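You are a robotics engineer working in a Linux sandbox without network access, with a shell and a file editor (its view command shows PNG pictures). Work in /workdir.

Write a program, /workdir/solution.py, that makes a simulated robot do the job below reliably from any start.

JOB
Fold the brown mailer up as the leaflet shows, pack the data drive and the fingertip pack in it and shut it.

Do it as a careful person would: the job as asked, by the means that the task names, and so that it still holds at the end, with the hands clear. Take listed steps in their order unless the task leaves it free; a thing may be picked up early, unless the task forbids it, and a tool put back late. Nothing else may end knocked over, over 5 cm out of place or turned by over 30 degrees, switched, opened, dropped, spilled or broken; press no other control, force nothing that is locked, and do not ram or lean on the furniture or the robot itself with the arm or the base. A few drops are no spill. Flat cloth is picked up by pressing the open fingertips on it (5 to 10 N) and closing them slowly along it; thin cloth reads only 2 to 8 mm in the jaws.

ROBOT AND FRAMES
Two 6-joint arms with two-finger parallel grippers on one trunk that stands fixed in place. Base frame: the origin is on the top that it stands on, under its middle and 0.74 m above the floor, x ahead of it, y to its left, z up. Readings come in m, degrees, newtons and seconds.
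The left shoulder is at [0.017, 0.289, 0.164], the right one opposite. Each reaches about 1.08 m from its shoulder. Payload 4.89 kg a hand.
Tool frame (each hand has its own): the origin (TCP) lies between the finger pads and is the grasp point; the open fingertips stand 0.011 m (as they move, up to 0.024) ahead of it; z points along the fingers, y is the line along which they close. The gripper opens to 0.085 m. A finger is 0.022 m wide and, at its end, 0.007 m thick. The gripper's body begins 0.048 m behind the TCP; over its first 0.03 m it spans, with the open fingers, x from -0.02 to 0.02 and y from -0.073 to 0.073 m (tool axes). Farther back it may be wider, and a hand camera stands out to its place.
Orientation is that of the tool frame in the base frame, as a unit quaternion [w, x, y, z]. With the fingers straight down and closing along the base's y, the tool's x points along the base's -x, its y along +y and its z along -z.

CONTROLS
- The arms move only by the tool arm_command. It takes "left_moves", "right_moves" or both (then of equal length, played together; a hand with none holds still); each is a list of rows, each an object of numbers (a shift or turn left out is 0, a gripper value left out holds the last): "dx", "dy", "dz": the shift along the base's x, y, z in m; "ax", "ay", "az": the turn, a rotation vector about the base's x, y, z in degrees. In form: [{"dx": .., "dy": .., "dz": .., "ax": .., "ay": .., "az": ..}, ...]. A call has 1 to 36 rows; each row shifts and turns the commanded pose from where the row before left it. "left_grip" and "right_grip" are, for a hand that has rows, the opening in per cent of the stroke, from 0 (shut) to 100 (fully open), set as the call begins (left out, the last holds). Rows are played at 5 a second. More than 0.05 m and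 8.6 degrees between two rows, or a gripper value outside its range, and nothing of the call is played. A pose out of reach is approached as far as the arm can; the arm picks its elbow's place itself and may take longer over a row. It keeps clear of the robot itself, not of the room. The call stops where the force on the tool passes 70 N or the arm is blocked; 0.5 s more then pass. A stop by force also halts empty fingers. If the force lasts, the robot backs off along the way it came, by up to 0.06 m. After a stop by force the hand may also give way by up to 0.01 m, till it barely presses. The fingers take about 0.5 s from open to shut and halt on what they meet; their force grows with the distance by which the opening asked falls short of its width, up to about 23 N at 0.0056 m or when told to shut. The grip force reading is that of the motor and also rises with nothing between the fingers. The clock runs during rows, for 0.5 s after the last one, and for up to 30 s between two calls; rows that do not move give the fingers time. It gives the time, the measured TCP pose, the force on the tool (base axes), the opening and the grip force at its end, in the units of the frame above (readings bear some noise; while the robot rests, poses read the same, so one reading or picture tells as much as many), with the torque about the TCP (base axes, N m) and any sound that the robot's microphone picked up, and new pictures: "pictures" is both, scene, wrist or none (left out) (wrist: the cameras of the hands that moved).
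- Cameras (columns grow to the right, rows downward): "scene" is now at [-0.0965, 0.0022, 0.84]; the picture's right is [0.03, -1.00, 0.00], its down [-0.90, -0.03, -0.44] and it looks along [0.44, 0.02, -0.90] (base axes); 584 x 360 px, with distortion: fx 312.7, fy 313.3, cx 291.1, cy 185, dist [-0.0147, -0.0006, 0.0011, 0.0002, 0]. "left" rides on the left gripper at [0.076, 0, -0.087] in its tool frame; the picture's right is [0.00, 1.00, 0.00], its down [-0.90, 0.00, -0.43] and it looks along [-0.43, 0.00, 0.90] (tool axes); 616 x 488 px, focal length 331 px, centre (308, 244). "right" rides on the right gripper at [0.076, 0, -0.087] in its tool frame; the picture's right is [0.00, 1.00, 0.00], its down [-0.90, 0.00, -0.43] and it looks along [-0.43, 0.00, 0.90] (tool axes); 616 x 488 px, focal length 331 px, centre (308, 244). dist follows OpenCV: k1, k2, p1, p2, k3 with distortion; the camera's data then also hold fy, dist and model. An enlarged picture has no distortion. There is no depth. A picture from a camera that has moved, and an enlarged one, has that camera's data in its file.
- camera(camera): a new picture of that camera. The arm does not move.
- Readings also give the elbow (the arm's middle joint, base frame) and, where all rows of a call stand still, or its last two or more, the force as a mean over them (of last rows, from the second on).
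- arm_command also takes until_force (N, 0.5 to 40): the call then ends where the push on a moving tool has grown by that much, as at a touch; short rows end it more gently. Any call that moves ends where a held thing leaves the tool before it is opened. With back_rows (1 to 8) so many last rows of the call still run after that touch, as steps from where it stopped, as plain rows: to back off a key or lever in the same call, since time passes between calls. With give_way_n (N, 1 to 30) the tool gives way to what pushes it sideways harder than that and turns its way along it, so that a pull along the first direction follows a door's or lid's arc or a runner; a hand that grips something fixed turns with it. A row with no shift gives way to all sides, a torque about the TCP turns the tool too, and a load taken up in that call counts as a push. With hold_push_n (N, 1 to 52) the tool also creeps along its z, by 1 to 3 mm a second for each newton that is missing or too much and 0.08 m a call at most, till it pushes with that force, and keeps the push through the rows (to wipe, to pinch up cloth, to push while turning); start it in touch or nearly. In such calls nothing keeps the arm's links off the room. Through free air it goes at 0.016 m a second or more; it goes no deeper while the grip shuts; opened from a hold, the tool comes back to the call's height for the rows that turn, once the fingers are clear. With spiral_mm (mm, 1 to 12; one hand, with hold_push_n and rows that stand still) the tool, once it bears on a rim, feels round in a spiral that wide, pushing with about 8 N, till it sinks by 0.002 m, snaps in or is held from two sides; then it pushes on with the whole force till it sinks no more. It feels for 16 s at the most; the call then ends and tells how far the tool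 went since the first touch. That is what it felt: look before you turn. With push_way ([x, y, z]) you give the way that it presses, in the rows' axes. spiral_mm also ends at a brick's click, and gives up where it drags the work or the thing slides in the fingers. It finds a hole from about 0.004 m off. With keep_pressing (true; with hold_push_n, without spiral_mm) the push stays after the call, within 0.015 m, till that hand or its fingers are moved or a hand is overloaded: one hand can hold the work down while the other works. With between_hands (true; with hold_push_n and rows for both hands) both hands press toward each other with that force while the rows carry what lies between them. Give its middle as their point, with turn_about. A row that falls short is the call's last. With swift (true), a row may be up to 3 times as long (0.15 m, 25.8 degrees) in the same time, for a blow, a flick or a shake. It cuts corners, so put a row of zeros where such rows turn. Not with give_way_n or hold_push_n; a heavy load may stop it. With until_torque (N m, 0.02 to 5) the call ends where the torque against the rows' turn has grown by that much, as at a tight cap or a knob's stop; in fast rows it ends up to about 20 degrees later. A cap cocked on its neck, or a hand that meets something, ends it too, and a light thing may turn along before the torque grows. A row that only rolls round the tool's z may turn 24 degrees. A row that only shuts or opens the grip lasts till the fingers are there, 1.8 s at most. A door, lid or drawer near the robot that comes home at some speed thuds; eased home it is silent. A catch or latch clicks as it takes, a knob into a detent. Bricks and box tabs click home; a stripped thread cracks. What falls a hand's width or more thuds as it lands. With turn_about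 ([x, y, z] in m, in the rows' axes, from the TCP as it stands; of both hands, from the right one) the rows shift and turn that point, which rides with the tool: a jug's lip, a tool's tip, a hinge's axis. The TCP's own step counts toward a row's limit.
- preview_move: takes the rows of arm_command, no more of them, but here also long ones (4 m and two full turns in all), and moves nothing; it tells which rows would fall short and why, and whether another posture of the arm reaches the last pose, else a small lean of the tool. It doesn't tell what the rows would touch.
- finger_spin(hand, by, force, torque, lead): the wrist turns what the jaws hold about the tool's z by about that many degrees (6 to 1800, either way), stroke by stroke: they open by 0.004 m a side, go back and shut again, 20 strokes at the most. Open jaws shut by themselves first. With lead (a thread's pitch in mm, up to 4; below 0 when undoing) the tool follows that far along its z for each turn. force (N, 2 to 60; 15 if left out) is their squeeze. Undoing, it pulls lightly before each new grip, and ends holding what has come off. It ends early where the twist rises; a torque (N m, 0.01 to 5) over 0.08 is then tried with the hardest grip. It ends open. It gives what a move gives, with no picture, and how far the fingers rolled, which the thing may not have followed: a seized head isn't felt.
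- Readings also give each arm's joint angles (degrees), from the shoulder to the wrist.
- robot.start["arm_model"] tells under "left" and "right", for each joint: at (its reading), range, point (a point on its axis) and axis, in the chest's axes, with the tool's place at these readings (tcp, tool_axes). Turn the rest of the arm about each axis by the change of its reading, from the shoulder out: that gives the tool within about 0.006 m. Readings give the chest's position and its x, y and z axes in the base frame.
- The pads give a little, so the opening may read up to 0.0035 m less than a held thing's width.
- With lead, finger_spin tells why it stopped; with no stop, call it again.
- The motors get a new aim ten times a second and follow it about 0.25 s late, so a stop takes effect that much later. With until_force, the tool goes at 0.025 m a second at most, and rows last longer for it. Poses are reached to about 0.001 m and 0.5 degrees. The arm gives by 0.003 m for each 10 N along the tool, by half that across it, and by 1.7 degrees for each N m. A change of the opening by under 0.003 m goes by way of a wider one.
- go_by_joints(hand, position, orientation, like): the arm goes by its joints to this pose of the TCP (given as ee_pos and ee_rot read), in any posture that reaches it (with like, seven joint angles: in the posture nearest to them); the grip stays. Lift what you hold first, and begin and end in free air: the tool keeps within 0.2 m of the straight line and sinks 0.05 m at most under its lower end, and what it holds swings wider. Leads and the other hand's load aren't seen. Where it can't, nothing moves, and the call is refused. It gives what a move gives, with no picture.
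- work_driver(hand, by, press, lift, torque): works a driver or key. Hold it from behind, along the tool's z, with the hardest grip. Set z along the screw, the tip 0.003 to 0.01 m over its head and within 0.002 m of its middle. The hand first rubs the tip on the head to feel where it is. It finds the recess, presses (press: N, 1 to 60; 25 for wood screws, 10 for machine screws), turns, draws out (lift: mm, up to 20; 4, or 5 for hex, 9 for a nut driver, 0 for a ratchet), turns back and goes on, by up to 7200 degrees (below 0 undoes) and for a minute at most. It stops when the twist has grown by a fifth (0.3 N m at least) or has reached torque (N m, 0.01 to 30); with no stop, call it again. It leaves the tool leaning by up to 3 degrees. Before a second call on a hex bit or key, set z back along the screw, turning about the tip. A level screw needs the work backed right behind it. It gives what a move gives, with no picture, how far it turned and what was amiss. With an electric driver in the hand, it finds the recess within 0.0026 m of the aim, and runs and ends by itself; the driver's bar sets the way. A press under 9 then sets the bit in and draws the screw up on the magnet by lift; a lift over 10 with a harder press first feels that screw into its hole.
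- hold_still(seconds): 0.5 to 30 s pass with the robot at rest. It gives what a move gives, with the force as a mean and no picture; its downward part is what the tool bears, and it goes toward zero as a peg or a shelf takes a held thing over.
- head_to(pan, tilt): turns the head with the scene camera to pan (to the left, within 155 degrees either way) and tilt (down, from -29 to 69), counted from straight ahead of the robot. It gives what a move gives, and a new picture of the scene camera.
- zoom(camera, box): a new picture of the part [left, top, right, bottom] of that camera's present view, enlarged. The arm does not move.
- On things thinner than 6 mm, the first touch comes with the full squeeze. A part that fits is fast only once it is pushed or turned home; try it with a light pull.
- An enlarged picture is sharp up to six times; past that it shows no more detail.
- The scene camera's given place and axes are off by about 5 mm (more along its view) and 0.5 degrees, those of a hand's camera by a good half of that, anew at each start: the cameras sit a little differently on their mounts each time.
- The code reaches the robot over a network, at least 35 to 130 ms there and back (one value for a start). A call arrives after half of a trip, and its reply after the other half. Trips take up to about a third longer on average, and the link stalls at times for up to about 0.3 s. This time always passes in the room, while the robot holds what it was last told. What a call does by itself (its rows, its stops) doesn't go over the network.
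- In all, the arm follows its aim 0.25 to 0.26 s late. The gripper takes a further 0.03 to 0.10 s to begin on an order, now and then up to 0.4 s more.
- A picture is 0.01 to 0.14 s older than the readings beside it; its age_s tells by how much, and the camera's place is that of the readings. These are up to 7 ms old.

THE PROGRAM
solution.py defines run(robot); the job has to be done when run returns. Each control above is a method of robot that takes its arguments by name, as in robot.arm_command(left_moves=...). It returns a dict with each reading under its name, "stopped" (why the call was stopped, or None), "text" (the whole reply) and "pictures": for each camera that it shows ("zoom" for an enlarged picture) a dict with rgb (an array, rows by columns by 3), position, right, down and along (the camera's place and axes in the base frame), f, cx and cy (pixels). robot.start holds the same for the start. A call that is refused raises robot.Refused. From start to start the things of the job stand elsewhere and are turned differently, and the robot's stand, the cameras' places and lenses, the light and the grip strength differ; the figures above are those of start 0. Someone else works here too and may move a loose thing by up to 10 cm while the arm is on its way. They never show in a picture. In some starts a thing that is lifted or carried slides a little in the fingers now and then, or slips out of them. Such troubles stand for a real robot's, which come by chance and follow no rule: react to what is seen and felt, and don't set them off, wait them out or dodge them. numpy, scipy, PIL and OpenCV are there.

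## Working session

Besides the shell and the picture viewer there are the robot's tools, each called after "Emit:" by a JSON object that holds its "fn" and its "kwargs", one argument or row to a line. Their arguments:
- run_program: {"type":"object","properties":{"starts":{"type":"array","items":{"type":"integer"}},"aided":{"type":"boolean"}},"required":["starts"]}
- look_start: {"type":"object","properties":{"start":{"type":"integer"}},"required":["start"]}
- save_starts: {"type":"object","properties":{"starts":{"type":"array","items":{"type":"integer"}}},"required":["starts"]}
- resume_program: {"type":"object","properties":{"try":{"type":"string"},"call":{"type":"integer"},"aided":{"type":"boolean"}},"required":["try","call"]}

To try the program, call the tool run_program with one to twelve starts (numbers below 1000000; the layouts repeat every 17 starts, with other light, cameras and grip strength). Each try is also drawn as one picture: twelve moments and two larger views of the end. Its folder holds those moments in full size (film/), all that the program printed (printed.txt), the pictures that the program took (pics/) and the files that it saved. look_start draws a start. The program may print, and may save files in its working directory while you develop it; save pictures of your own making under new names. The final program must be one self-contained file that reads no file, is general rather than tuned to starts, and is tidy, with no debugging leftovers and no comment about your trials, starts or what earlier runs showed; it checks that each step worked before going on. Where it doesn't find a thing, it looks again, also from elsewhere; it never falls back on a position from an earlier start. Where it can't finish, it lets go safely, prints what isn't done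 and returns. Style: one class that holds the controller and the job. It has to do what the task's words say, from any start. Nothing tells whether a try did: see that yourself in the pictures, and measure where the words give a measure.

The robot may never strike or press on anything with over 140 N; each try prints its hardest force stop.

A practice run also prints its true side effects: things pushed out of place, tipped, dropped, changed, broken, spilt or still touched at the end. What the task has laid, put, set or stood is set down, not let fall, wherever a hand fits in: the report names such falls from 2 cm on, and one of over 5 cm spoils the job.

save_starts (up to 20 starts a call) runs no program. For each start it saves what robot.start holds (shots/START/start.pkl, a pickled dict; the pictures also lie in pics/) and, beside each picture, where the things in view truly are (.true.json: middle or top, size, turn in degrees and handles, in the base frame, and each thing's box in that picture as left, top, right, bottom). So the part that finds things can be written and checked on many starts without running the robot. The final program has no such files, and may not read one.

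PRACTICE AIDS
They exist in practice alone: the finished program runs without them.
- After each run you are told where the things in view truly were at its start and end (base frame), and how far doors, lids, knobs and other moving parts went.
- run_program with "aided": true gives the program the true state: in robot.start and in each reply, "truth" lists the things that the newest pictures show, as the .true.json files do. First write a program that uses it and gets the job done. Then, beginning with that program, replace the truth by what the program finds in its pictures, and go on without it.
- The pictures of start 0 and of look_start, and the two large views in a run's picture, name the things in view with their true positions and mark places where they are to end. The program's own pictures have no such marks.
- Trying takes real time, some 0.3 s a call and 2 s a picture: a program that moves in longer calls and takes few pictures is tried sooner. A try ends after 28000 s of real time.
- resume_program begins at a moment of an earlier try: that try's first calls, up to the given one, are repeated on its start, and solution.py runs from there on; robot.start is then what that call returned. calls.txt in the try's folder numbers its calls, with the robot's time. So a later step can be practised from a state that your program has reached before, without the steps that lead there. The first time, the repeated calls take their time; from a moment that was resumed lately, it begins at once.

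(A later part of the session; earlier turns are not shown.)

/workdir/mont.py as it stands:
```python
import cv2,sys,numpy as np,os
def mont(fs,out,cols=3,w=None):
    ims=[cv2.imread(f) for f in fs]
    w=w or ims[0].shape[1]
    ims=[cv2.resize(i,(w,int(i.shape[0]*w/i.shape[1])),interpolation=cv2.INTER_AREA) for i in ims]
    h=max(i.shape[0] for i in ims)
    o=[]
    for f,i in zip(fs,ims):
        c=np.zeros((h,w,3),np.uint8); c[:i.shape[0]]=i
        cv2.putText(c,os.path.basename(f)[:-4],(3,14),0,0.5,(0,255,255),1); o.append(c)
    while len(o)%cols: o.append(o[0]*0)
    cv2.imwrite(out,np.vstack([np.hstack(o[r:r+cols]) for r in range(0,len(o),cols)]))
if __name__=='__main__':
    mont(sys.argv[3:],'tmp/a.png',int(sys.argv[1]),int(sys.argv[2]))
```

```bash
cd /workdir; cat src/50_control.py; cat src/dev.py
```

```text
# ---------------------------------------------------------------- the controller and the job

class MailerJob:
    """A step that goes wrong raises RuntimeError; the hands are then cleared and the step begins anew."""

    def __init__(self, robot):
        self.robot = robot
        self.reply = robot.start
        self.aim = {hand: self.measured(hand) for hand in HAND}
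        self.gap = {hand: self.opening(hand) for hand in HAND}
        self.white = {}
        self.camera_error = {camera: np.zeros(6) for camera in ('scene', 'left', 'right')}
        self.scene = None
        self.edge = None
        self.place = vec(280, 0, 0)
        self.fold = {('outer', LEFT): 0, ('outer', RIGHT): 0}
        self.first_side = LEFT
        self.items = {}
        self.packed = {}
        self.tried_grasps = []
        self.clicks = 0

    # ------------------------------------------------------------ moving

    def call(self, control, **arguments):
        self.reply = getattr(self.robot, control)(**arguments)
        self.clicks += self.reply['text'].count('click')

    def measured(self, hand):
        w, x, y, z = self.reply[HAND[hand] + '_ee_rot']
        return np.array(self.reply[HAND[hand] + '_ee_pos']) * 1000, Rot.from_quat([x, y, z, w])

    def opening(self, hand):
        return self.reply[HAND[hand] + '_finger_gap'] * 1000

    def force(self, hand):
        return np.array(self.reply[HAND[hand] + '_force'])

    def wait(self, seconds):
        self.call('hold_still', seconds=seconds)

    def play(self, paths, gap=None, rest=0, carrying=False, **options):
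        """Take hands along paths in the base frame, in step. Tells whether until_force ended the move."""
        length = max(len(path) for path in paths.values()) + rest
        steps = [dict(self.aim)]
        for i in range(length):
            goals = {hand: path[min(i, len(path) - 1)] for hand, path in paths.items()}
            count = max(rows_between(steps[-1][hand], goal) for hand, goal in goals.items())
            parts = [line(steps[-1][hand], goal, count=count) for hand, goal in goals.items()]
            steps += [dict(zip(goals, poses)) for poses in zip(*parts)]
        steps = steps[1:]
        grips = {}
        if gap is not None:
            self.gap.update(dict.fromkeys(paths, gap))
            grips = {HAND[hand] + '_grip': min(gap / 0.85, 100) for hand in paths}
        while steps:
            batch, steps = steps[:36], steps[36:]
            routes = {hand: [self.aim[hand]] + [step[hand] for step in batch] for hand in paths}
            moves = {HAND[hand] + '_moves': as_rows(route) for hand, route in routes.items()}
            self.call('arm_command', **moves, **grips, **options)
            self.aim.update(batch[-1])
            grips = {}
            stop = self.reply['stopped']
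            lag = max(np.linalg.norm(self.measured(hand)[0] - self.aim[hand][0]) for hand in paths)
            if not stop and lag < 25 and 'out of reach' not in self.reply['text']:
                continue
            for hand, route in routes.items():
                row, self.aim[hand] = nearest_on(route, self.measured(hand))
                if "lies on the row's line" not in self.reply['text']:
                    self.aim[hand] = self.measured(hand)
            if stop and 'as was asked' in stop:
                return True
            if not stop or 'left the tool' not in stop or carrying:
                raise RuntimeError(stop or 'a pose is out of reach')
            return self.play({hand: [step[hand] for step in batch[row:] + steps] for hand in paths}, **options)
        return False

    def follow(self, hand, poses, **options):
        """Along poses in the box frame."""
        return self.play({hand: [to_base(self.place, pose) for pose in poses]}, **options)

    def sweep(self, hand, pose_at, start, end, step, **options):
        return self.follow(hand, [pose_at(angle) for angle in span(start, end, step)], **options)

    def reach(self, hand, pose, step=40, count=None, **options):
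        """Straight to a pose in the box frame."""
        return self.play({hand: line(self.aim[hand], to_base(self.place, pose), step, count)}, **options)

    def reach_both(self, goals, step=40, **options):
        """Both hands straight to poses in the base frame."""
        count = max(len(line(self.aim[hand], goal, step)) for hand, goal in goals.items())
        self.play({hand: line(self.aim[hand], goal, count=count) for hand, goal in goals.items()}, **options)

    def swing_both(self, goals, **options):
        count = max(len(swing(hand, self.aim[hand], goal)) for hand, goal in goals.items())
        self.play({hand: swing(hand, self.aim[hand], goal, count) for hand, goal in goals.items()}, **options)

    def swing_to(self, hand, pose, **options):
        """Through free air to a pose in the box frame."""
        self.play({hand: swing(hand, self.aim[hand], to_base(self.place, pose))}, **options)
        self.true_up(hand)

    def true_up(self, hand):
        """Stops leave the robot's commanded pose a little off the one kept here; in free air that shows."""
        error = np.linalg.norm(self.measured(hand)[0] - self.aim[hand][0])
        if error > 2:
            self.aim[hand] = line(self.aim[hand], self.measured(hand), count=2)[int(error > 4)]

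    def shift(self, hand, u, v, z, **options):
        return self.reach(hand, shifted(to_box(self.place, self.aim[hand]), u, v, z), **options)

    def withdraw(self, hand, distance, **options):
        self.play({hand: line(self.aim[hand], withdrawn(self.aim[hand], distance))}, **options)

    def grip(self, hand, gap, rest=0):
        self.play({hand: [self.aim[hand]] * 3}, gap, rest)

    def let_go(self, hand, distance=80):
        self.grip(hand, max(self.gap[hand], 50))
        self.withdraw(hand, distance)

    def holds(self, hand, width):
        return width - 8 < self.opening(hand) < width + 22

    def check_pinch(self, hand):
        if not 1 < self.opening(hand) < 6:
            raise RuntimeError(f'the {HAND[hand]} hand has no hold of the card')

    def pinch(self, hand, pose):
        """Feel the way in along the fingers to a pose in the box frame, and shut the jaws on the card."""
        if self.reach(hand, pose, until_force=8):
            raise RuntimeError(f'the {HAND[hand]} hand meets the card too early')
        self.grip(hand, 0, rest=1)
        self.check_pinch(hand)

    def carry(self, hands, goal):
        """Slide the mailer, which these hands hold, to the place goal."""
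        places = [self.place] + sliding(self.place, goal, 12, 4)
        self.play({hand: [to_base(place, to_box(self.place, self.aim[hand])) for place in places] for hand in hands},
                  rest=1)
        self.place = goal
        for hand in hands:
            self.check_pinch(hand)

    # ------------------------------------------------------------ finding ways

    def spheres(self, hand, pose=None):
        return np.vstack(arm_model(hand, pose or self.aim[hand], self.gap[hand])[1])

    def obstacles(self, mailer=None, besides=None):
        """The standing panels of the mailer (as it is, unless given) and the things that lie about."""
        plates = [plate for name, plate in (mailer or mailer_plates(self.place, self.fold)).items()
                  if name[0] not in ('ear', 'top', 'inner') and plate_corners(plate)[:, 2].max() > 10]
        return plates + [item_plates(name, place)[name] for name, place in self.items.items()
                         if name != besides and name not in self.packed]

    def way(self, hand, goal):
        return route(hand, self.aim[hand], goal, 85, self.spheres(-hand), self.obstacles(), self.edge)

    def travel(self, hand, goal, gap=None):
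        """Round whatever is in the way to a pose in the base frame."""
        path = self.way(hand, goal)
        if path is None:
            raise RuntimeError(f'the {HAND[hand]} arm finds no free way')
        self.play({hand: path}, gap)

    def park(self, hand):
        self.travel(hand, parked(hand), gap=85)
        self.true_up(hand)

    def clear_hands(self):
        """Let go of the card, back out along the fingers and park."""
        busy = [hand for hand in HAND if np.linalg.norm(self.aim[hand][0] - parked(hand)[0]) > 10]
        busy.sort(key=lambda hand: 1 < self.opening(hand) < 6)
        for hand in busy:
            try:
                if self.opening(hand) > 1:
                    self.grip(hand, min(self.opening(hand) + 25, 85))
                back = withdrawn(self.aim[hand], 70)
                if back[0][2] < 320 and sphere_gap(self.spheres(hand, back), self.spheres(-hand)) > 20:
                    self.withdraw(hand, 70)
            except RuntimeError:
                self.shift(hand, 0, 0, 30)
        for hand in sorted(busy, key=lambda hand: self.way(hand, parked(hand)) is None):
            self.park(hand)

    # ------------------------------------------------------------ looking

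    def make_view(self, camera, picture):
        rgb = picture['rgb'].astype(np.float32)
        if camera not in self.white:
            pixels = rgb[::4, ::4].reshape(-1, 3)
            self.white[camera] = np.median(pixels[pixels.min(1) >= np.percentile(pixels.min(1), 80)], 0)
        dist = picture.get('dist')
        view = corrected(dict(camera=camera, position=np.array(picture['position']) * 1000,
                              axes=np.c_[picture['right'], picture['down'], picture['along']],
                              focal=vec(picture['f'], picture.get('fy', picture['f'])),
                              centre=vec(picture['cx'], picture['cy']) - 0.5,
                              dist=np.zeros(5) if dist is None else dist, rgb=rgb / self.white[camera]),
                         self.camera_error[camera])
        view['clear'] = clear_of(view, np.vstack([MAST[:4]] + [self.spheres(hand) for hand in HAND]))
        return view

    def view(self, camera):
        return self.make_view(camera, self.robot.camera(camera=camera)['pictures'][camera])

    def zoom(self, points, margin):
        """The scene camera's enlarged view of points, with a margin in mm."""
        pixels, scale = project(self.scene, points)
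        size = vec(*self.scene['rgb'].shape[1::-1])
        low, high = pixels.min(0) - margin / scale.mean(), pixels.max(0) + margin / scale.mean()
        half = size / 2 * np.clip(((high - low) / size).max(), 0.17, 0.95)
        middle = np.clip((low + high) / 2, half, size - half)
        box = [int(value) for value in (*(middle - half), *(middle + half))]
        return self.make_view('scene', self.robot.zoom(camera='scene', box=box)['pictures']['zoom'])

    def zoom_on(self, place):
        return self.zoom(vec(*place[:2], 0)[None], 130)

    def look(self, hands=(), doubts=(), loose=(('wall', BACK),)):
        """Find the mailer's place anew, and tell how far that is from the old one.

        Each doubt lists other angles that some creases may have; those that the pictures bear out go into fold.
        So do the angles that are measured for the loose creases.
        """
        corners = np.vstack([plate_corners(plate) for plate in mailer_plates(self.place, self.fold).values()])
        hand_views = [self.view(HAND[hand]) for hand in hands]
        for margin in (30, 160):
            views = [self.zoom(corners, margin)] + hand_views
            share, place, seen = locate_mailer(views, self.place, self.fold)
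            for others in doubts:
                fits = [overlap(views, place, {**seen, **other}) for other in others]
                if max(fits) > overlap(views, place, seen) + 3:
                    self.fold.update(others[int(np.argmax(fits))])
                    share, place, seen = locate_mailer(views, place, self.fold)
            if share > 0.45:
                if share > 0.8:
                    self.fold.update({crease: seen[crease] for crease in loose if crease in seen})
                moved, self.place = place - self.place, place
                return np.linalg.norm(moved[:2]) + 3 * abs(moved[2])
        raise RuntimeError('the mailer is not seen')

    def check_place(self, hands=()):
        if self.look(hands) > 15:
            raise RuntimeError('the mailer is not where it was')

    def survey(self):
        """Find the blank, the table's edge and the things; the blank's outline also trues up the cameras."""
        self.call('head_to', pan=0, tilt=66)
        self.camera_error = dict.fromkeys(self.camera_error, np.zeros(6))
        views = []
        for vantage in ((380, 150, 22, 0), (440, 300, 0, 90)):
            self.swing_both({hand: overview(hand, *vantage) for hand in HAND}, gap=85, rest=2)
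            views += [self.view(HAND[hand]) for hand in HAND]
        self.scene = self.make_view('scene', self.robot.camera(camera='scene')['pictures']['scene'])
        views.append(self.zoom(np.array([(x, y, 0.) for x in (-40, 470) for y in (-420, 420)]), 0))
        found, _ = search_place(views[-1:], mailer_probes(views[-1], self.place, {}), np.arange(60, 450, 10),
                                np.arange(-320, 321, 10), np.arange(-180, 180, 4))
        cameras = list(self.camera_error)

        def model(values):
            errors = dict(zip(cameras, values[3:].reshape(3, 6)))
            return [corrected(view, errors[view['camera']]) for view in views], mailer_plates(values[:3], {})

        spread = [50, 50, 20, 4, 4, 8, 0.5, 0.5, 0.5] + [3, 3, 4, 0.3, 0.3, 0.3] * 2
        values, share = fit_outline(model, np.r_[found, np.zeros(18)], spread, 'brown', (30, 18, 8, 3, 3))
        if share < 0.7:
            raise RuntimeError('the flat blank is not seen')
        views = model(values)[0]
        self.place, self.camera_error = values[:3], dict(zip(cameras, values[3:].reshape(3, 6)))
        self.edge = table_edge(views[-1])
        for name in ITEMS:
            self.spot_item(name, views)
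        self.swing_both({hand: parked(hand) for hand in HAND})
        for name in ITEMS:
            if name not in self.items:
                self.find_item(name)

    def spot_item(self, name, views, last=None, least=0.7):
        """Look for a thing in views, near its last place or anywhere on the table; tell whether it is there."""
        if last is None:
            xs, ys = np.arange(-50, self.edge, 6), np.arange(-660, 661, 6)
        else:
            xs, ys = (middle + np.arange(-130, 131, 4) for middle in last[:2])
        for face_up, needed in ((True, least), (False, max(least, 0.75))):
            probes = item_probes(name, face_up)
            results = [search_place([view], probes, xs, ys, np.arange(-90, 90, 10)) for view in views]
            place, score = max(results, key=lambda result: result[1])
            if score >= needed:
                break
        else:
            return False
        views = [view for view, result in zip(views, results)
                 if result[1] > score - 0.15 and np.linalg.norm(result[0][:2] - place[:2]) < 15]
        self.items[name] = fit_outline(lambda x: (views, item_plates(name, x)), place, [10, 10, 10], ITEMS[name][1],
                                       (6, 3))[0]
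        return True

    def find_item(self, name):
        """Look for a thing where it was, then all over the table from one vantage after the other."""
        last = self.items.get(name)
        if last is not None and self.spot_item(name, [self.zoom_on(last)], last, 0.8):
            return
        side = LEFT if last is None or last[1] > 0 else RIGHT
        vantages = [(400, 200, 22, 0), (440, 520, 20, 0), (420, 400, 20, 110), (440, 60, 5, 0), (360, 330, 35, 0)]
        if last is not None and abs(last[1]) > 380:
            vantages.insert(0, vantages.pop(1))
        for vantage in vantages:
            for hand in (side, -side):
                self.travel(hand, overview(hand, *vantage), gap=85)
                half = np.array([(x, hand * y, 0.) for x in (-40, self.edge) for y in (-50, 600)])
                found = self.spot_item(name, [self.view(HAND[hand]), self.zoom(half, 0)])
                self.park(hand)
                if found:
                    return
        raise RuntimeError(f'the {name} is not seen')



# ================= dev only
import pickle, sys, time, builtins
LOG = open('log.txt', 'w')
def print(*a): builtins.print(*a, file=LOG, flush=True)
np.set_printoptions(precision=0, suppress=True, linewidth=200)
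SHORT = {'front wall': ('wall', 1), 'back wall': ('wall', -1), 'lid': 'lid', 'tuck flap': 'tuck'}
for _n, _s in (('right', 1), ('left', -1)):
    SHORT.update({_n + ' front ear': ('ear', 1, _s), _n + ' back ear': ('ear', -1, _s), _n + ' outer wall': ('outer', _s),
                  _n + ' wall top': ('top', _s), _n + ' inner wall': ('inner', _s), _n + ' lid wing': ('wing', _s)})
def nm(k):
    if isinstance(k, str): return k
    if k[0] == 'wall': return 'FW' if k[1] > 0 else 'BW'
    if k[0] == 'ear': return ('f' if k[1] > 0 else 'b') + 'e' + '+-'[k[2] < 0]
    return k[0][0].upper() + '+-'[k[1] < 0]
class Spy:
    def __init__(s, robot): s.r = robot; s.start = robot.start; s.Refused = robot.Refused; s.T = {}; s.new = {}; s.n = 0; s.t = 0; s.note(robot.start)
    def note(s, r):
        tr = r.get('truth') or []
        if isinstance(tr, dict): tr = tr['things']
        for t in tr:
            n = t['name'].replace('brown mailer ', '').replace('brown ', ''); s.T[n] = t; s.new[n] = t
        s.t = r.get('time', s.t)
    def __getattr__(s, name):
        def f(**k):
            r = getattr(s.r, name)(**k); s.n += 1; s.note(r); return r
        return f
_locate = locate_mailer
def locate_mailer(*a):
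    Dev.share, _, Dev.seen = r = _locate(*a); return r
class Dev(MailerJob):
    FORCE = 16
    def __init__(s, robot): super().__init__(Spy(robot)); s.logs = []; s.views = []; s.states = {}
    def where(s):
        f = sys._getframe(2); o = []
        while f:
            if f.f_code.co_name not in ('play', 'follow', 'sweep', 'reach', 'reach_both', 'swing_both', 'swing_to', 'shift', 'withdraw', 'grip', 'wait', 'travel', '<lambda>', 'attempt', 'run', 'call', 'look', 'find_lid', 'check_place', '<module>', '<listcomp>'): o.append(f'{f.f_code.co_name}:{f.f_lineno}')
            f = f.f_back
        return o[0] if o else ''
    def say(s, *a): print(f'#{s.robot.n} {s.robot.t:.0f}s', *a)
    def call(s, control, **k):
        super().call(control, **k); r = s.reply
        std = ('time', 'left_', 'right_', 'chest', 'head pan', 'left joints allow', 'right joints allow', 'camera', 'picture', 'stops so far', 'hardest press')
        ex = ' | '.join(l for l in r['text'].split('\n') if l and not l.startswith(std)) if control != 'head_to' else ''
        ex = ex.replace('the force on the tool changed by as much as was asked', 'touch').replace('the commanded pose', 'cmd').split('; cmd')[0]
        F = {h: s.force(h) for h in HAND}
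        if control == 'arm_command' and max(np.linalg.norm(f) for f in F.values()) > s.FORCE or (ex and 'hold' not in control) or 'heard' in ex:
            s.say('f', s.where(), *[f"{HAND[h][0]}{rz(-s.place[2]).apply(F[h])} g{s.opening(h):.0f}" for h in HAND if np.linalg.norm(F[h]) > 4], ex[:150])
    def play(s, *a, **k):
        r = super().play(*a, **k)
        s.states[s.robot.n] = pickle.dumps({n: v for n, v in vars(s).items() if n in ('aim', 'gap', 'white', 'camera_error', 'edge', 'place', 'fold', 'first_side', 'items', 'packed')})
        return r
    def sweep(s, h, *a, **k):
        r = super().sweep(h, *a, **k)
        if s.where().startswith('roll_side') and 'gap' in k:
            F = lambda x: rz(-s.place[2]).apply(s.force(x)) * vec(1, h, 1); s.rolls = getattr(s, 'rolls', []) + [f"g{s.opening(h):.0f}{F(h)}"]
            jam = s.opening(h) > k['gap'] + 5 or np.linalg.norm(F(h)) > 13
            if jam or k['gap'] == 38: s.say('roll', *s.rolls); s.rolls = []
            if jam:
                keep = s.reply; s.robot.new = {}
                for c in ('left', 'right'): s.robot.camera(camera=c)
                s.zoom(to_base(s.place, (vec(0, h * 90, 50), DOWN))[0][None], 90)
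                s.say('JAM', F(-h), s.true_place() - s.place, *[f"{nm(SHORT[n])}{t['now']:.0f}" for n, t in s.robot.new.items() if n in SHORT]); s.reply = keep
        return r
    def make_view(s, camera, picture):
        v = super().make_view(camera, picture); s.views.append(v); return v
    def true_place(s):
        t = s.robot.T.get('mailer')
        return vec(t['centre'][0] * 1000, t['centre'][1] * 1000, t['yaw'] - 90) if t else np.full(3, np.nan)
    def follow(s, *a, **k):
        r = super().follow(*a, **k); w = s.where()
        if w.split(':')[0] in ('push_on', 'shut_lid', 'tuck_in'):
            s.robot.new = {}; s.robot.camera(camera='scene'); T = {SHORT[n]: t['now'] for n, t in s.robot.new.items() if n in SHORT}
            s.say('P', w, 'off', s.true_place() - s.place, *[f'{nm(k)}{T[k]:.0f}' for k in ('lid', 'tuck', ('wall', 1), ('wall', -1), ('wing', 1), ('wing', -1)) if k in T], *[rz(-s.place[2]).apply(s.force(h)) for h in HAND])
        return r
    def look_inside(s, name):
        s.views = []; r = super().look_inside(name); t = s.robot.T.get(name)
        s.say('inside', name[:4], s.packed.get(name), t and (np.array(t['centre']) * 1000, t['yaw'], t['tilt'])); s.keep('inside', name=name, place=s.place); return r
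    def keep(s, kind, **k):
        s.logs.append(dict(kind=kind, call=s.robot.n, truth=dict(s.robot.new), views=[{n: (cv2.imencode('.jpg', np.clip(x * 180, 0, 255).astype(np.uint8), [cv2.IMWRITE_JPEG_QUALITY, 95, cv2.IMWRITE_JPEG_SAMPLING_FACTOR, 0x111111])[1] if n == 'rgb' else cv2.imencode('.png', x.astype(np.uint8))[1] if n == 'clear' else x) for n, x in v.items() if n not in ('brown', 'blue', 'dark', 'bright')} for v in s.views[-3:]], **k))
    def look(s, hands=(), doubts=(), **k):
        s.robot.new = {}; s.views = []; before = s.place, dict(s.fold)
        try: return super().look(hands, doubts, **k)
        finally:
            e = s.place - s.true_place(); e[2] = wrap(e[2]); T = {SHORT[n]: t['now'] for n, t in s.robot.new.items() if n in SHORT}
            s.last = getattr(s, 'last', {})
            o = ' '.join(f"{nm(k)}{a:.0f}" + (f"/{s.seen[k]:.0f}" if k in s.seen and abs(s.seen[k] - a) > 6 else '') for k, a in T.items() if abs(a - s.last.get(k, 0)) > 2.5 or (k in s.seen and abs(s.seen[k] - a) > 12))
            s.last.update(T)
            s.say('L', s.where(), s.place, 'moved', s.place - before[0], 'err', e, f'q{s.share:.2f}', o, *[f'{nm(k)}->{v:.0f}' for k, v in s.fold.items() if abs(v - before[1].get(k, 0)) > 9])
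            s.keep('look', before=before, after=(s.place, dict(s.fold), dict(s.seen)), doubts=doubts, where=s.where())
    def spot_item(s, name, views, near=None, least=0.7):
        r = super().spot_item(name, views, near, least); t = s.robot.T.get(name)
        tp = vec(t['centre'][0] * 1000, t['centre'][1] * 1000, t['yaw']) if t else np.full(3, np.nan)
        e = s.items.get(name, np.zeros(3)) - tp; e[2] = wrap(e[2], 180)
        s.say('I', s.where(), name[:4], r, 'true', tp, 'err', e, 'tilt', t and t['tilt'], 'z', t and t['centre'][2]); s.views = list(views); s.keep('item', name=name, near=near, where=s.where()); s.views = []
        return r
    def survey(s):
        super().survey(); s.say('survey', s.place, 'err', np.round(s.place - s.true_place(), 1).tolist(), 'edge', s.edge)
    def overfold_back_wall(s, hand):
        s.say('grip', s.reply[HAND[-hand] + '_grip_force']); super().overfold_back_wall(hand)
    def squeeze_side(s, side):
        n = s.robot.n; super().squeeze_side(side); s.say('squeeze calls', s.robot.n - n)
    def plan_turn(s):
        r = super().plan_turn(); s.say('turn', r[0], r[1][-1], len(r[1]), r[2]); return r
    def transfer(s, name, plan):
        s.say('transfer', name[:4], plan['hand'], plan['grasp'], plan['flip'], plan['goal']); super().transfer(name, plan)
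    def save(s):
        pickle.dump(s.logs, open('looks.pkl', 'wb')); pickle.dump((s.states, {n: v for n, v in (s.scene or {}).items() if n in ('camera', 'position', 'axes', 'focal', 'centre', 'dist')}), open('states.pkl', 'wb'))
    def restore(s, state, scene):
        vars(s).update(pickle.loads(state)); s.packed = s.packed or {}; vars(s).pop('seen', None); s.scene = dict(scene, rgb=np.zeros((360, 584, 3)))
def run(robot):
    job = Dev(robot); t = time.process_time()
    try: job.run()
    finally:
        job.say('end cpu', round(time.process_time() - t)); job.save()
```

```bash
cd /workdir; ls runs/050_start141/ runs/050_start141/pics | head -100; sed -n 85,112p runs/050_start141/calls.txt | cut -c1-260
```

```text
runs/050_start141/:
calls.txt
film
film.png
log.txt
looks.pkl
pics
printed.txt
solution.py
states.pkl

runs/050_start141/pics:
000_left.json
000_left.png
000_right.json
000_right.png
000_scene.json
000_scene.png
001_scene.json
001_scene.png
003_left.json
003_left.png
004_right.json
004_right.png
007_left.json
007_left.png
008_right.json
008_right.png
009_scene.json
009_scene.png
010_zoom.json
010_zoom.png
013_left.json
013_left.png
014_right.json
014_right.png
015_zoom.json
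015_zoom.png
018_left.json
018_left.png
019_right.json
019_right.png
020_zoom.json
020_zoom.png
037_zoom.json
037_zoom.png
043_zoom.json
043_zoom.png
071_zoom.json
071_zoom.png
074_zoom.json
074_zoom.png
079_zoom.json
079_zoom.png
081_zoom.json
081_zoom.png
100_left.json
100_left.png
101_right.json
101_right.png
102_zoom.json
102_zoom.png
134_zoom.json
134_zoom.png
144_left.json
144_left.png
145_right.json
145_right.png
146_zoom.json
146_zoom.png
149_zoom.json
149_zoom.png
153_zoom.json
153_zoom.png
156_zoom.json
156_zoom.png
157_left.json
157_left.png
158_right.json
158_right.png
159_zoom.json
159_zoom.png
190_zoom.json
190_zoom.png
199_left.json
199_left.png
200_right.json
200_right.png
201_zoom.json
201_zoom.png
204_zoom.json
204_zoom.png
209_zoom.json
209_zoom.png
211_zoom.json
211_zoom.png
212_left.json
212_left.png
213_right.json
213_right.png
85 217.8 s arm_command
86 220.4 s arm_command
87 221.4 s arm_command
88 229.3 s arm_command
89 231.4 s arm_command
90 233.1 s arm_command
91 234.3 s arm_command
92 238.3 s arm_command
93 242.0 s hold_still
94 243.0 s arm_command
95 244.9 s arm_command
96 248.3 s arm_command
97 250.2 s arm_command
98 251.8 s arm_command
99 253.3 s arm_command
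100 255.2 s arm_command
101 257.2 s arm_command
102 258.8 s arm_command
103 259.8 s arm_command
104 261.4 s arm_command
105 262.7 s arm_command
106 264.1 s arm_command
107 265.3 s arm_command
108 265.5 s zoom
109 269.9 s arm_command
110 270.9 s arm_command
111 272.4 s arm_command
112 273.4 s arm_command
```

```bash
cd /workdir; P=runs/050_start141/pics; python mont.py 3 600 $P/100_left.png $P/101_right.png $P/102_zoom.png $P/134_zoom.png $P/144_left.png $P/145_right.png; for s in 140 142 143 144 145 146 147 148 149; do echo == $s; grep -E "roll|squeeze calls|While|JAM|grip" runs/050_start$s/log.txt | grep -v "left the tool" | cut -c1-150; done
```

```text
== 140
While folding the front and back walls: a finger meets something on the way down to the data drive
#100 219s grip 36.9
#146 342s f roll_side:1439 r[-0. -4. 16.] g2 
#156 363s roll g80[ 2. -1.  2.] g56[1. 1. 2.] g38[-0.  2.  3.]
#163 373s squeeze calls 7
#217 494s roll g81[0. 1. 1.] g56[2. 2. 4.] g37[-0.  3.  6.]
#224 505s squeeze calls 7
== 142
#44 102s grip 25.8
#100 249s roll g81[ 1. -0.  2.] g56[-0.  2.  3.] g39[1. 2. 4.]
#107 260s squeeze calls 7
#164 381s roll g79[-0.  4.  1.] g56[-0.  3.  3.] g39[-2.  1.  2.]
#171 391s squeeze calls 7
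== 143
#95 237s grip 28.5
#149 383s roll g81[1. 2. 2.] g55[-0. -0.  3.] g39[ 0. -2.  1.]
#157 394s squeeze calls 8
#212 515s roll g81[1. 4. 3.] g56[1. 3. 6.] g39[1. 1. 4.]
#219 525s squeeze calls 7
While packing the fingertip pack: a finger meets something on the way down to the fingertip pack
While packing the fingertip pack: stopped in row 1 (right hand): the arm was blocked (forearm on something outside); the commanded pose is now the mea
== 144
#72 141s grip 28.6
#126 283s roll g80[-0.  1.  1.] g56[0. 0. 3.] g38[-0. -1.  3.]
#133 293s squeeze calls 7
#188 415s roll g81[2. 2. 3.] g56[1. 1. 3.] g40[0. 3. 5.]
#195 426s squeeze calls 7
== 145
#73 154s grip 35.5
#129 298s roll g81[ 0. -0.  2.] g56[0. 0. 2.] g38[0. 0. 2.]
#136 309s squeeze calls 7
#191 431s roll g80[0. 0. 2.] g56[2. 1. 3.] g39[0. 1. 5.]
#198 442s squeeze calls 7
== 146
#70 137s grip 28.3
#125 285s roll g80[0. 1. 1.] g56[0. 1. 2.] g39[ 0. -0.  3.]
#132 296s squeeze calls 7
#187 420s roll g81[1. 1. 2.] g56[0. 2. 3.] g39[ 2. -0.  3.]
#195 431s squeeze calls 8
== 147
#73 173s grip 28.2
#128 319s roll g81[0. 1. 2.] g55[ 1. -0.  3.] g39[1. 1. 3.]
#135 329s squeeze calls 7
#190 450s roll g81[1. 2. 2.] g56[-0.  1.  4.] g38[ 1. -2.  2.]
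#198 461s squeeze calls 8
== 148
#104 208s grip 20.8
#160 356s roll g81[ 1. -0.  3.] g55[-0.  0.  3.] g38[ 0. -1.  3.]
#168 368s squeeze calls 8
#223 494s roll g81[0. 0. 2.] g56[ 0. -1.  2.] g38[ 2. -2.  0.]
#230 506s squeeze calls 7
== 149
#69 138s grip 25.7
#124 284s roll g80[0. 0. 1.] g56[1. 1. 2.] g39[1. 2. 2.]
#131 294s squeeze calls 7
#185 415s roll g81[ 0. -0.  2.] g56[1. 1. 4.] g40[0. 3. 6.]
#193 427s squeeze calls 8
While packing the data drive: the data drive is not in the jaws
```

View /workdir/tmp/a.png

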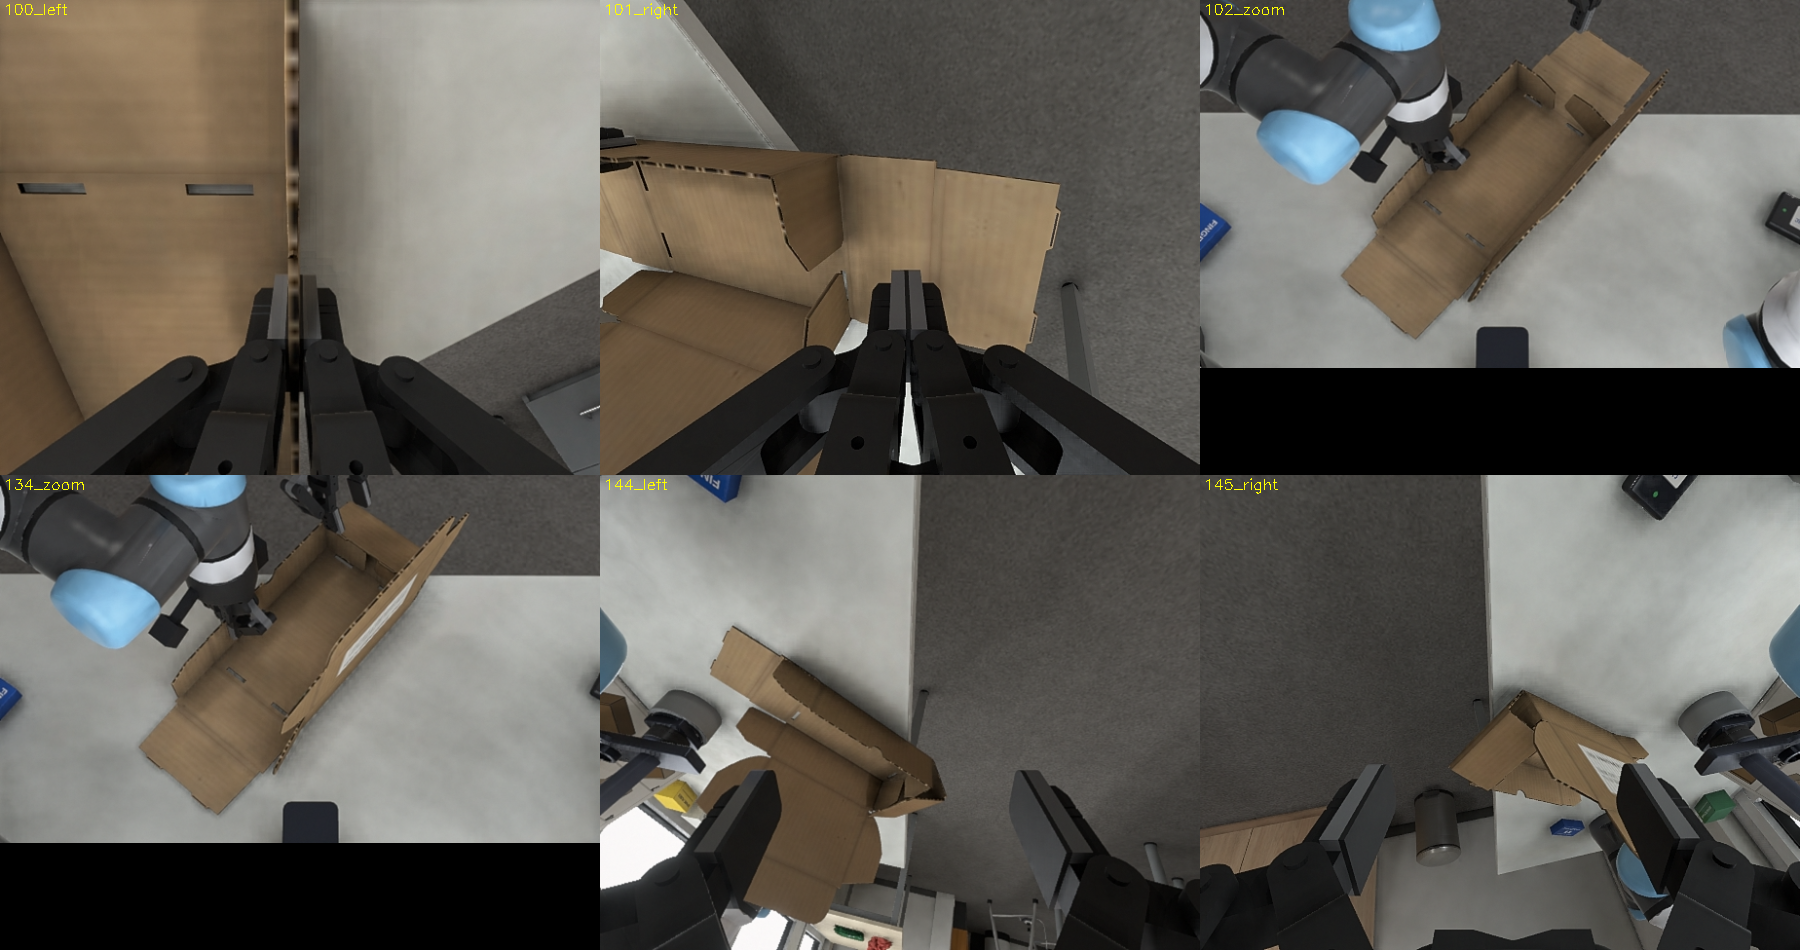

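```bash
cd /workdir; for d in runs/04[3-9]_*; do f=$d/log.txt; [ -f $f ] || f=$d/printed.txt; echo "== $d $(grep -o 'grip [0-9.]*' $f | head -1)"; grep -E "side_locked" $f | sed -E 's/.*(q[0-9.]+)/  \1/' | tr '\n' '|' | cut -c1-260; echo; done 2>/dev/null | head -120
```

```text
== runs/043_start40 
  q0.92 T+79/88 fe+90 I+101/92 O+90 be+90 BW86|  q0.93 T+91|  q0.97 T-80/88 I-99/92 O-90|  q0.97 T-94/88|

== runs/043_start41 
  q0.92 T-79/88 I-100/92 O-90 be-90 BW85|  q0.93 T-94/88|  q0.96 T+80/88 I+99/92 O+90|  q0.97 T+93 I+86|

== runs/043_start42 
  q0.93 T-80/88 I-99/92 O-90 be-90 BW85|  q0.93 T-92 I-87|  q0.96 T+80/88 I+99/92 O+90|  q0.97 T+90|

== runs/043_start44 
  q0.91 T+80/88 I+99/92 O+90 BW85|  q0.92 T+89 I+90|  q0.97 T-79/88 I-100/92 O-90 be-90|  q0.97 T-83|

== runs/043_start47 
  q0.94 T+79/88 I+100/92 O+90 be+90 BW85|  q0.93 T+91|  q0.97 T-79/88 I-100/92 O-90|  q0.97 T-91 I-88|

== runs/043_start48 
  q0.91 T-80/88 fe-90 I-100/92 O-90 be-90 BW86|  q0.92 T-95/88|  q0.96 T+80/88 I+99/92 O+90|  q0.96 T+89 I+90|

== runs/043_start49 
  q0.91 T-80/88 I-100/92 O-90 be-90 BW86|  q0.91 T-90|  q0.96 T+81/88 I+98/92 O+90|  q0.96 T+93|

== runs/043_start53 
  q0.90 T-80/88 I-99/92 O-90 be-90 BW86|  q0.90 T-90 I-90|  q0.96 T+80/88 I+99/92 O+90|  q0.96 T+92|

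== runs/044_start50 
  q0.91 T-79/88 I-101/92 O-90 be-90 BW86|  q0.91 T-94|  q0.96 T+80/88 I+100/92 O+90|  q0.97 T+95/88|

== runs/044_start51 
  q0.94 T-80/88 I-99/92 O-90 be-90 BW85|  q0.94 T-90 I-90|  q0.98 T+80/88 I+99/92 O+90|  q0.99 T+93 I+86|

== runs/044_start52 
  q0.91 T+79/88 I+100/92 O+90 be+90 BW86|  q0.92 T+95/88 I+85/92|  q0.95 T-80/88 I-99/92 O-90|  q0.95 T-95/88|

== runs/044_start55 
  q0.95 T+80/88 I+99/92 O+90 be+90 BW85|  q0.95 T+94/88 I+85/92|  q0.98 T-79/88 fe-90 I-100/92 O-90|  q0.98 T-95/88|

== runs/044_start56 
  q0.92 T-80/88 fe-90 I-99/92 O-90 be-90 BW86|  q0.92 T-90|  q0.97 T+81/88 I+98/92 O+90 be+90|  q0.96 T+91|

== runs/044_start60 
  q0.95 T-78/88 fe-90 I-101/92 O-90 be-90 BW85|  q0.94 T-90 I-90|  q0.97 T+80/88 fe+90 I+99/92 O+90|  q0.98 T+89|

== runs/044_start62 
  q0.95 T+80/88 fe+90 I+99/92 O+90 be+90 BW86|  q0.94 T+95/88|  q0.97 T-81/88 I-98/92 O-90 be-90|  q0.96 T-95/88|

== runs/044_start63 
  q0.93 T+80/88 I+99/92 O+90 be+90 BW85|  q0.94 T+90 I+89|  q0.96 T-79/88 I-100/92 O-90|  q0.98 T-95/88|

== runs/045_start103 
  q0.94 T+78/88 I+101/92 O+90 be+90 BW86|  q0.95 T+90|  q0.99 T-80/88 I-99/92 O-90|  q0.98 T-93|

== runs/045_start106 
  q0.90 T+80/88 I+99/92 O+90 be+90 BW86|  q0.89 T+91|  q0.95 T-80/88 I-99/92 O-90 be-90|  q0.96 T-90|

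== runs/045_start109 
  q0.91 T-80/88 I-99/92 O-90 be-90 BW86|  q0.93 T-93|  q0.96 T+81/88 I+98/92 O+90|  q0.97 T+95/88|

== runs/045_start110 
  q0.93 I-44/68 T-56/33 O-51 BW85 O-->51 T-->32 I-->68|  q0.83 I-48/65 T-38/28 BW78 O-->51 BW->74 T-->32 I-->68|  q0.64 I-98/0 T-17/0 FW92 T+9 BW84/93 O-->48 T-->0 I-->0|  q0.93 I-66 T-45/33 O-51 BW84 O-->51 T-->32 I-->68|  q0.92 T-69/88 I-109/92 O-90 be-90|  

== runs/045_start111 
  q0.93 T-78/88 I-101/92 O-90 be-90 BW86|  q0.93 T-94/88|  q0.97 T+80/88 I+99/92 O+90 be+90|  q0.97 T+88|

== runs/045_start112 
  q0.95 T+80/88 I+100/92 O+90 be+90 BW85|  q0.94 T+93 I+86|  q0.97 T-80/88 I-99/92 O-90 be-90|  q0.97 T-95/88|

== runs/045_start113 
  q0.93 T-80/88 fe-90 I-99/92 O-90 be-90 BW86|  q0.94 T-92 I-88|  q0.96 T+80/88 I+99/92 O+90|  q0.97 T+94/88 I+85/92|

== runs/045_start114 
  q0.94 T+80/88 I+99/92 O+90 be+90 BW86|  q0.94 T+93|  q0.96 T-80/88 fe-90 I-99/92 O-90|  q0.97 T-93|

== runs/046_start103 
  q0.94 T+80/88 I+99/92 O+90 be+90 BW85|  q0.95 T+87|  q0.98 T-80/88 I-100/92 O-90 be-90|  q0.98 T-92|

== runs/046_start110 
  q0.93 I-46/68 T-56/33 O-51 BW85 O-->51 T-->32 I-->68|  q0.63 I-106/0 O-62/0 T-11/0 FW92 T+7 O-->0 T-->0 I-->0|  q0.78 I-66 O-58/44 O-->51 T-->32 I-->68|  q0.78 I+70/4 T+32/5 O-48/81 O+52 T-3/88 I-11/92 O+->48 T+->0 I+->0|

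== runs/047_start103 
  q0.94 T+79/88 I+100/92 O+90 be+90 BW86|  q0.94 T+90|  q0.95 I-34/67 T-58/32 O-52 O-->51 T-->32 I-->68|  q0.97 T-80/88 I-99/92 O-90 be-90|  q0.98 BW91|

== runs/047_start110 
  q0.92 T-80/88 I-99/92 O-90 be-90 BW86|  q0.92 T-90|  q0.95 I+38/66 T+58/31 O+52 O+->51 T+->32 I+->68|  q0.94 T+80/88 I+99/92 O+90|  q0.96 BW91 T+92|

== runs/048_start119 grip 30.4
  q0.92 T-80/88 I-100/92 O-90 BW86|  q0.93 T-94|  q0.96 T+78/88 fe+90 I+101/92 O+90|  q0.96 T+94/88|

== runs/048_start121 grip 20.0
  q0.92 T-80/88 I-99/92 O-90 be-90 BW86|  q0.93 T-95/88|  q0.96 T+80/88 I+100/92 O+90|  q0.97 T+93|

== runs/048_start122 grip 32.0
  q0.93 T+79/88 I+100/92 O+90 be+90 BW86|  q0.94 T+87|  q0.96 T-79/88 I-100/92 O-90|  q0.97 T-95/88|

== runs/048_start124 grip 16.8
  q0.90 T-79/88 I-100/92 O-90 be-90 BW86|  q0.91 T-89|  q0.96 T+80/88 I+99/92 O+90 be+90|  q0.96 T+95/88|

== runs/048_start125 grip 15.9
  q0.94 T+78/88 I+101/92 O+90 be+90 BW86|  q0.95 T+91|  q0.97 T-80/88 I-99/92 O-90|  q0.98 T-89|

== runs/048_start132 grip 36.1
  q0.90 T+79/88 I+100/92 O+90 be+90 BW85|  q0.92 T+88 I+91|  q0.96 T-78/88 I-101/92 O-90|  q0.96 T-95/88|

== runs/048_start133 grip 24.8
  q0.89 T-80/88 I-100/92 O-90 be-90 BW86|  q0.90 T-92|  q0.97 T+80/88 I+100/92 O+90|  q0.96 T+85|

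== runs/048_start134 grip 19.0
  q0.93 T-80/88 I-99/92 O-90 be-90 BW86|  q0.93 T-91|  q0.96 T+80/88 I+99/92 O+90|  q0.96 T+91|

== runs/049_start113 grip 20.3
  q0.93 T-80/88 I-99/92 O-90 BW86|  q0.94 T-94/88|  q0.97 T+80/88 I+99/92 O+90|  q0.97 T+89|

== runs/049_start122 grip 31.5
  q0.93 T+79/88 I+100/92 O+90 be+90 BW86|  q0.93 T+90|  q0.96 T-79/88 I-100/92 O-90|  q0.97 T-95/88|

== runs/049_start125 grip 16.2
  q0.94 T+80/88 I+100/92 O+90 be+90 BW86|  q0.94 T+87|  q0.98 T-80/88 I-99/92 O-90|  q0.98 T-86|

== runs/049_start132 grip 36.1
  q0.91 T+79/88 I+100/92 O+90 be+90 BW86|  q0.91 T+87|  q0.96 T-80/88 I-100/92 O-90|  q0.97 T-92|
```

```bash
cd /workdir; cat src/x_roll.py
```

```text
creep saturates: rest=0.595*max after ~8 s hold (130->77).
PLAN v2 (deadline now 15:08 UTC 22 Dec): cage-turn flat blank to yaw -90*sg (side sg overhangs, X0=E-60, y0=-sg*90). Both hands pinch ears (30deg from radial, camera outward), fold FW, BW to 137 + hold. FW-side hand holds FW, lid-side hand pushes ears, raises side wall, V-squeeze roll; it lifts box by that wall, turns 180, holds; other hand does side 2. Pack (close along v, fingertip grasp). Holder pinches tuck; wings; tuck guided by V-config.
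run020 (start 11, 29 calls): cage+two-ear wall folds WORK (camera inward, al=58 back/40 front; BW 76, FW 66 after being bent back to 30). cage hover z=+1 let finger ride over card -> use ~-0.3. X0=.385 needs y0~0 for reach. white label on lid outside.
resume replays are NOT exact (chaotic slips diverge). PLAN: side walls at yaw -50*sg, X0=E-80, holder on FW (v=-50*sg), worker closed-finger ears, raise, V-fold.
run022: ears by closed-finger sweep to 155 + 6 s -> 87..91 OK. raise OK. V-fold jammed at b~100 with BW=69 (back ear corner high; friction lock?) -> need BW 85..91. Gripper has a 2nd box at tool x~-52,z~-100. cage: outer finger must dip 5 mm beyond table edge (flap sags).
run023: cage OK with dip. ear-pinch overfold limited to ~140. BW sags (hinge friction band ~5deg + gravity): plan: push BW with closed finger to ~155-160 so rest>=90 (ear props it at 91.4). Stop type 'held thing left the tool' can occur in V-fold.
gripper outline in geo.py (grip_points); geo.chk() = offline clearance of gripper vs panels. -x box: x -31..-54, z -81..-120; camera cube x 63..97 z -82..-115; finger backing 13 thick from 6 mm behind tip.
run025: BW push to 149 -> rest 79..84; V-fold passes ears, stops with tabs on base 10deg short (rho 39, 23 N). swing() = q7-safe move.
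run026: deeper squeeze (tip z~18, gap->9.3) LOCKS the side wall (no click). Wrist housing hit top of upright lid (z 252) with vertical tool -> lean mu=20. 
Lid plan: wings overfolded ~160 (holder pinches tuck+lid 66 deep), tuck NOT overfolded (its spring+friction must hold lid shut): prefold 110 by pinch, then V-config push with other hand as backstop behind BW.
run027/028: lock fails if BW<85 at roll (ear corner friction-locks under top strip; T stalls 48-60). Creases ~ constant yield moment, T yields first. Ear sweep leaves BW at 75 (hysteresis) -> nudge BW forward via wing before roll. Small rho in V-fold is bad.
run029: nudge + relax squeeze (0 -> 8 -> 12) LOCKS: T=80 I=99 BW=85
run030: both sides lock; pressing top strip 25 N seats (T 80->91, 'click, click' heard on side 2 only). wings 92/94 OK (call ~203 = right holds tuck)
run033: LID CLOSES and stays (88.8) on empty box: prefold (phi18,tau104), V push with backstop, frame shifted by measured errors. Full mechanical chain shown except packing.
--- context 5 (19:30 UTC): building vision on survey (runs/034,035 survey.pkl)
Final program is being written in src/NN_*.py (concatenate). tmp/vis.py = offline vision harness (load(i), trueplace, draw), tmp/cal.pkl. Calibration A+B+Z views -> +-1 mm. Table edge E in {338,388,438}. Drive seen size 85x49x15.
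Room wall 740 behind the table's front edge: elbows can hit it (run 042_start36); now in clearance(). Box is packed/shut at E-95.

class XRoll(Dev):
    N = 4; FAIL = 1
    def steps(s): return super().steps()[:s.N]
    def true_up(s, h):
        d = s.measured(h)[0] - s.aim[h][0]
        s.say('D', s.where(), HAND[h][0], np.round(d, 1).tolist()); super().true_up(h)
    def squeeze_side(s, side):
        if side != s.first_side and s.FAIL:
            s.FAIL -= 1
            for gap in (38, 28, 22): s.reach(side, side_squeeze(side, gap), count=3, gap=gap, rest=1)
            return
        super().squeeze_side(side)
    def play(s, paths, *a, **k):
        r = super().play(paths, *a, **k); w = s.where()
        if w.split(':')[0] in ('roll_side', 'seat_tabs', 'squeeze_side'):
            h = list(paths)[0]; F = lambda h: rz(-s.place[2]).apply(s.force(h)) * vec(1, list(paths)[0], 1)
            lag = rz(-s.place[2]).apply(s.measured(h)[0] - s.aim[h][0]) * vec(1, h, 1)
            o = f"g{s.opening(h):.1f}/{s.gap[h]:.0f} G{s.reply[HAND[h] + '_grip_force']:.0f} F{F(h)} H{F(-h)} d{lag}"
            if s.gap[h] or s.opening(h) > 1 or np.linalg.norm(F(h)) > 5: s.say('R', w[:4] + w[-3:], o)
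        return r
def run(robot):
    job = XRoll(robot)
    try: job.run()
    finally: job.save()
```

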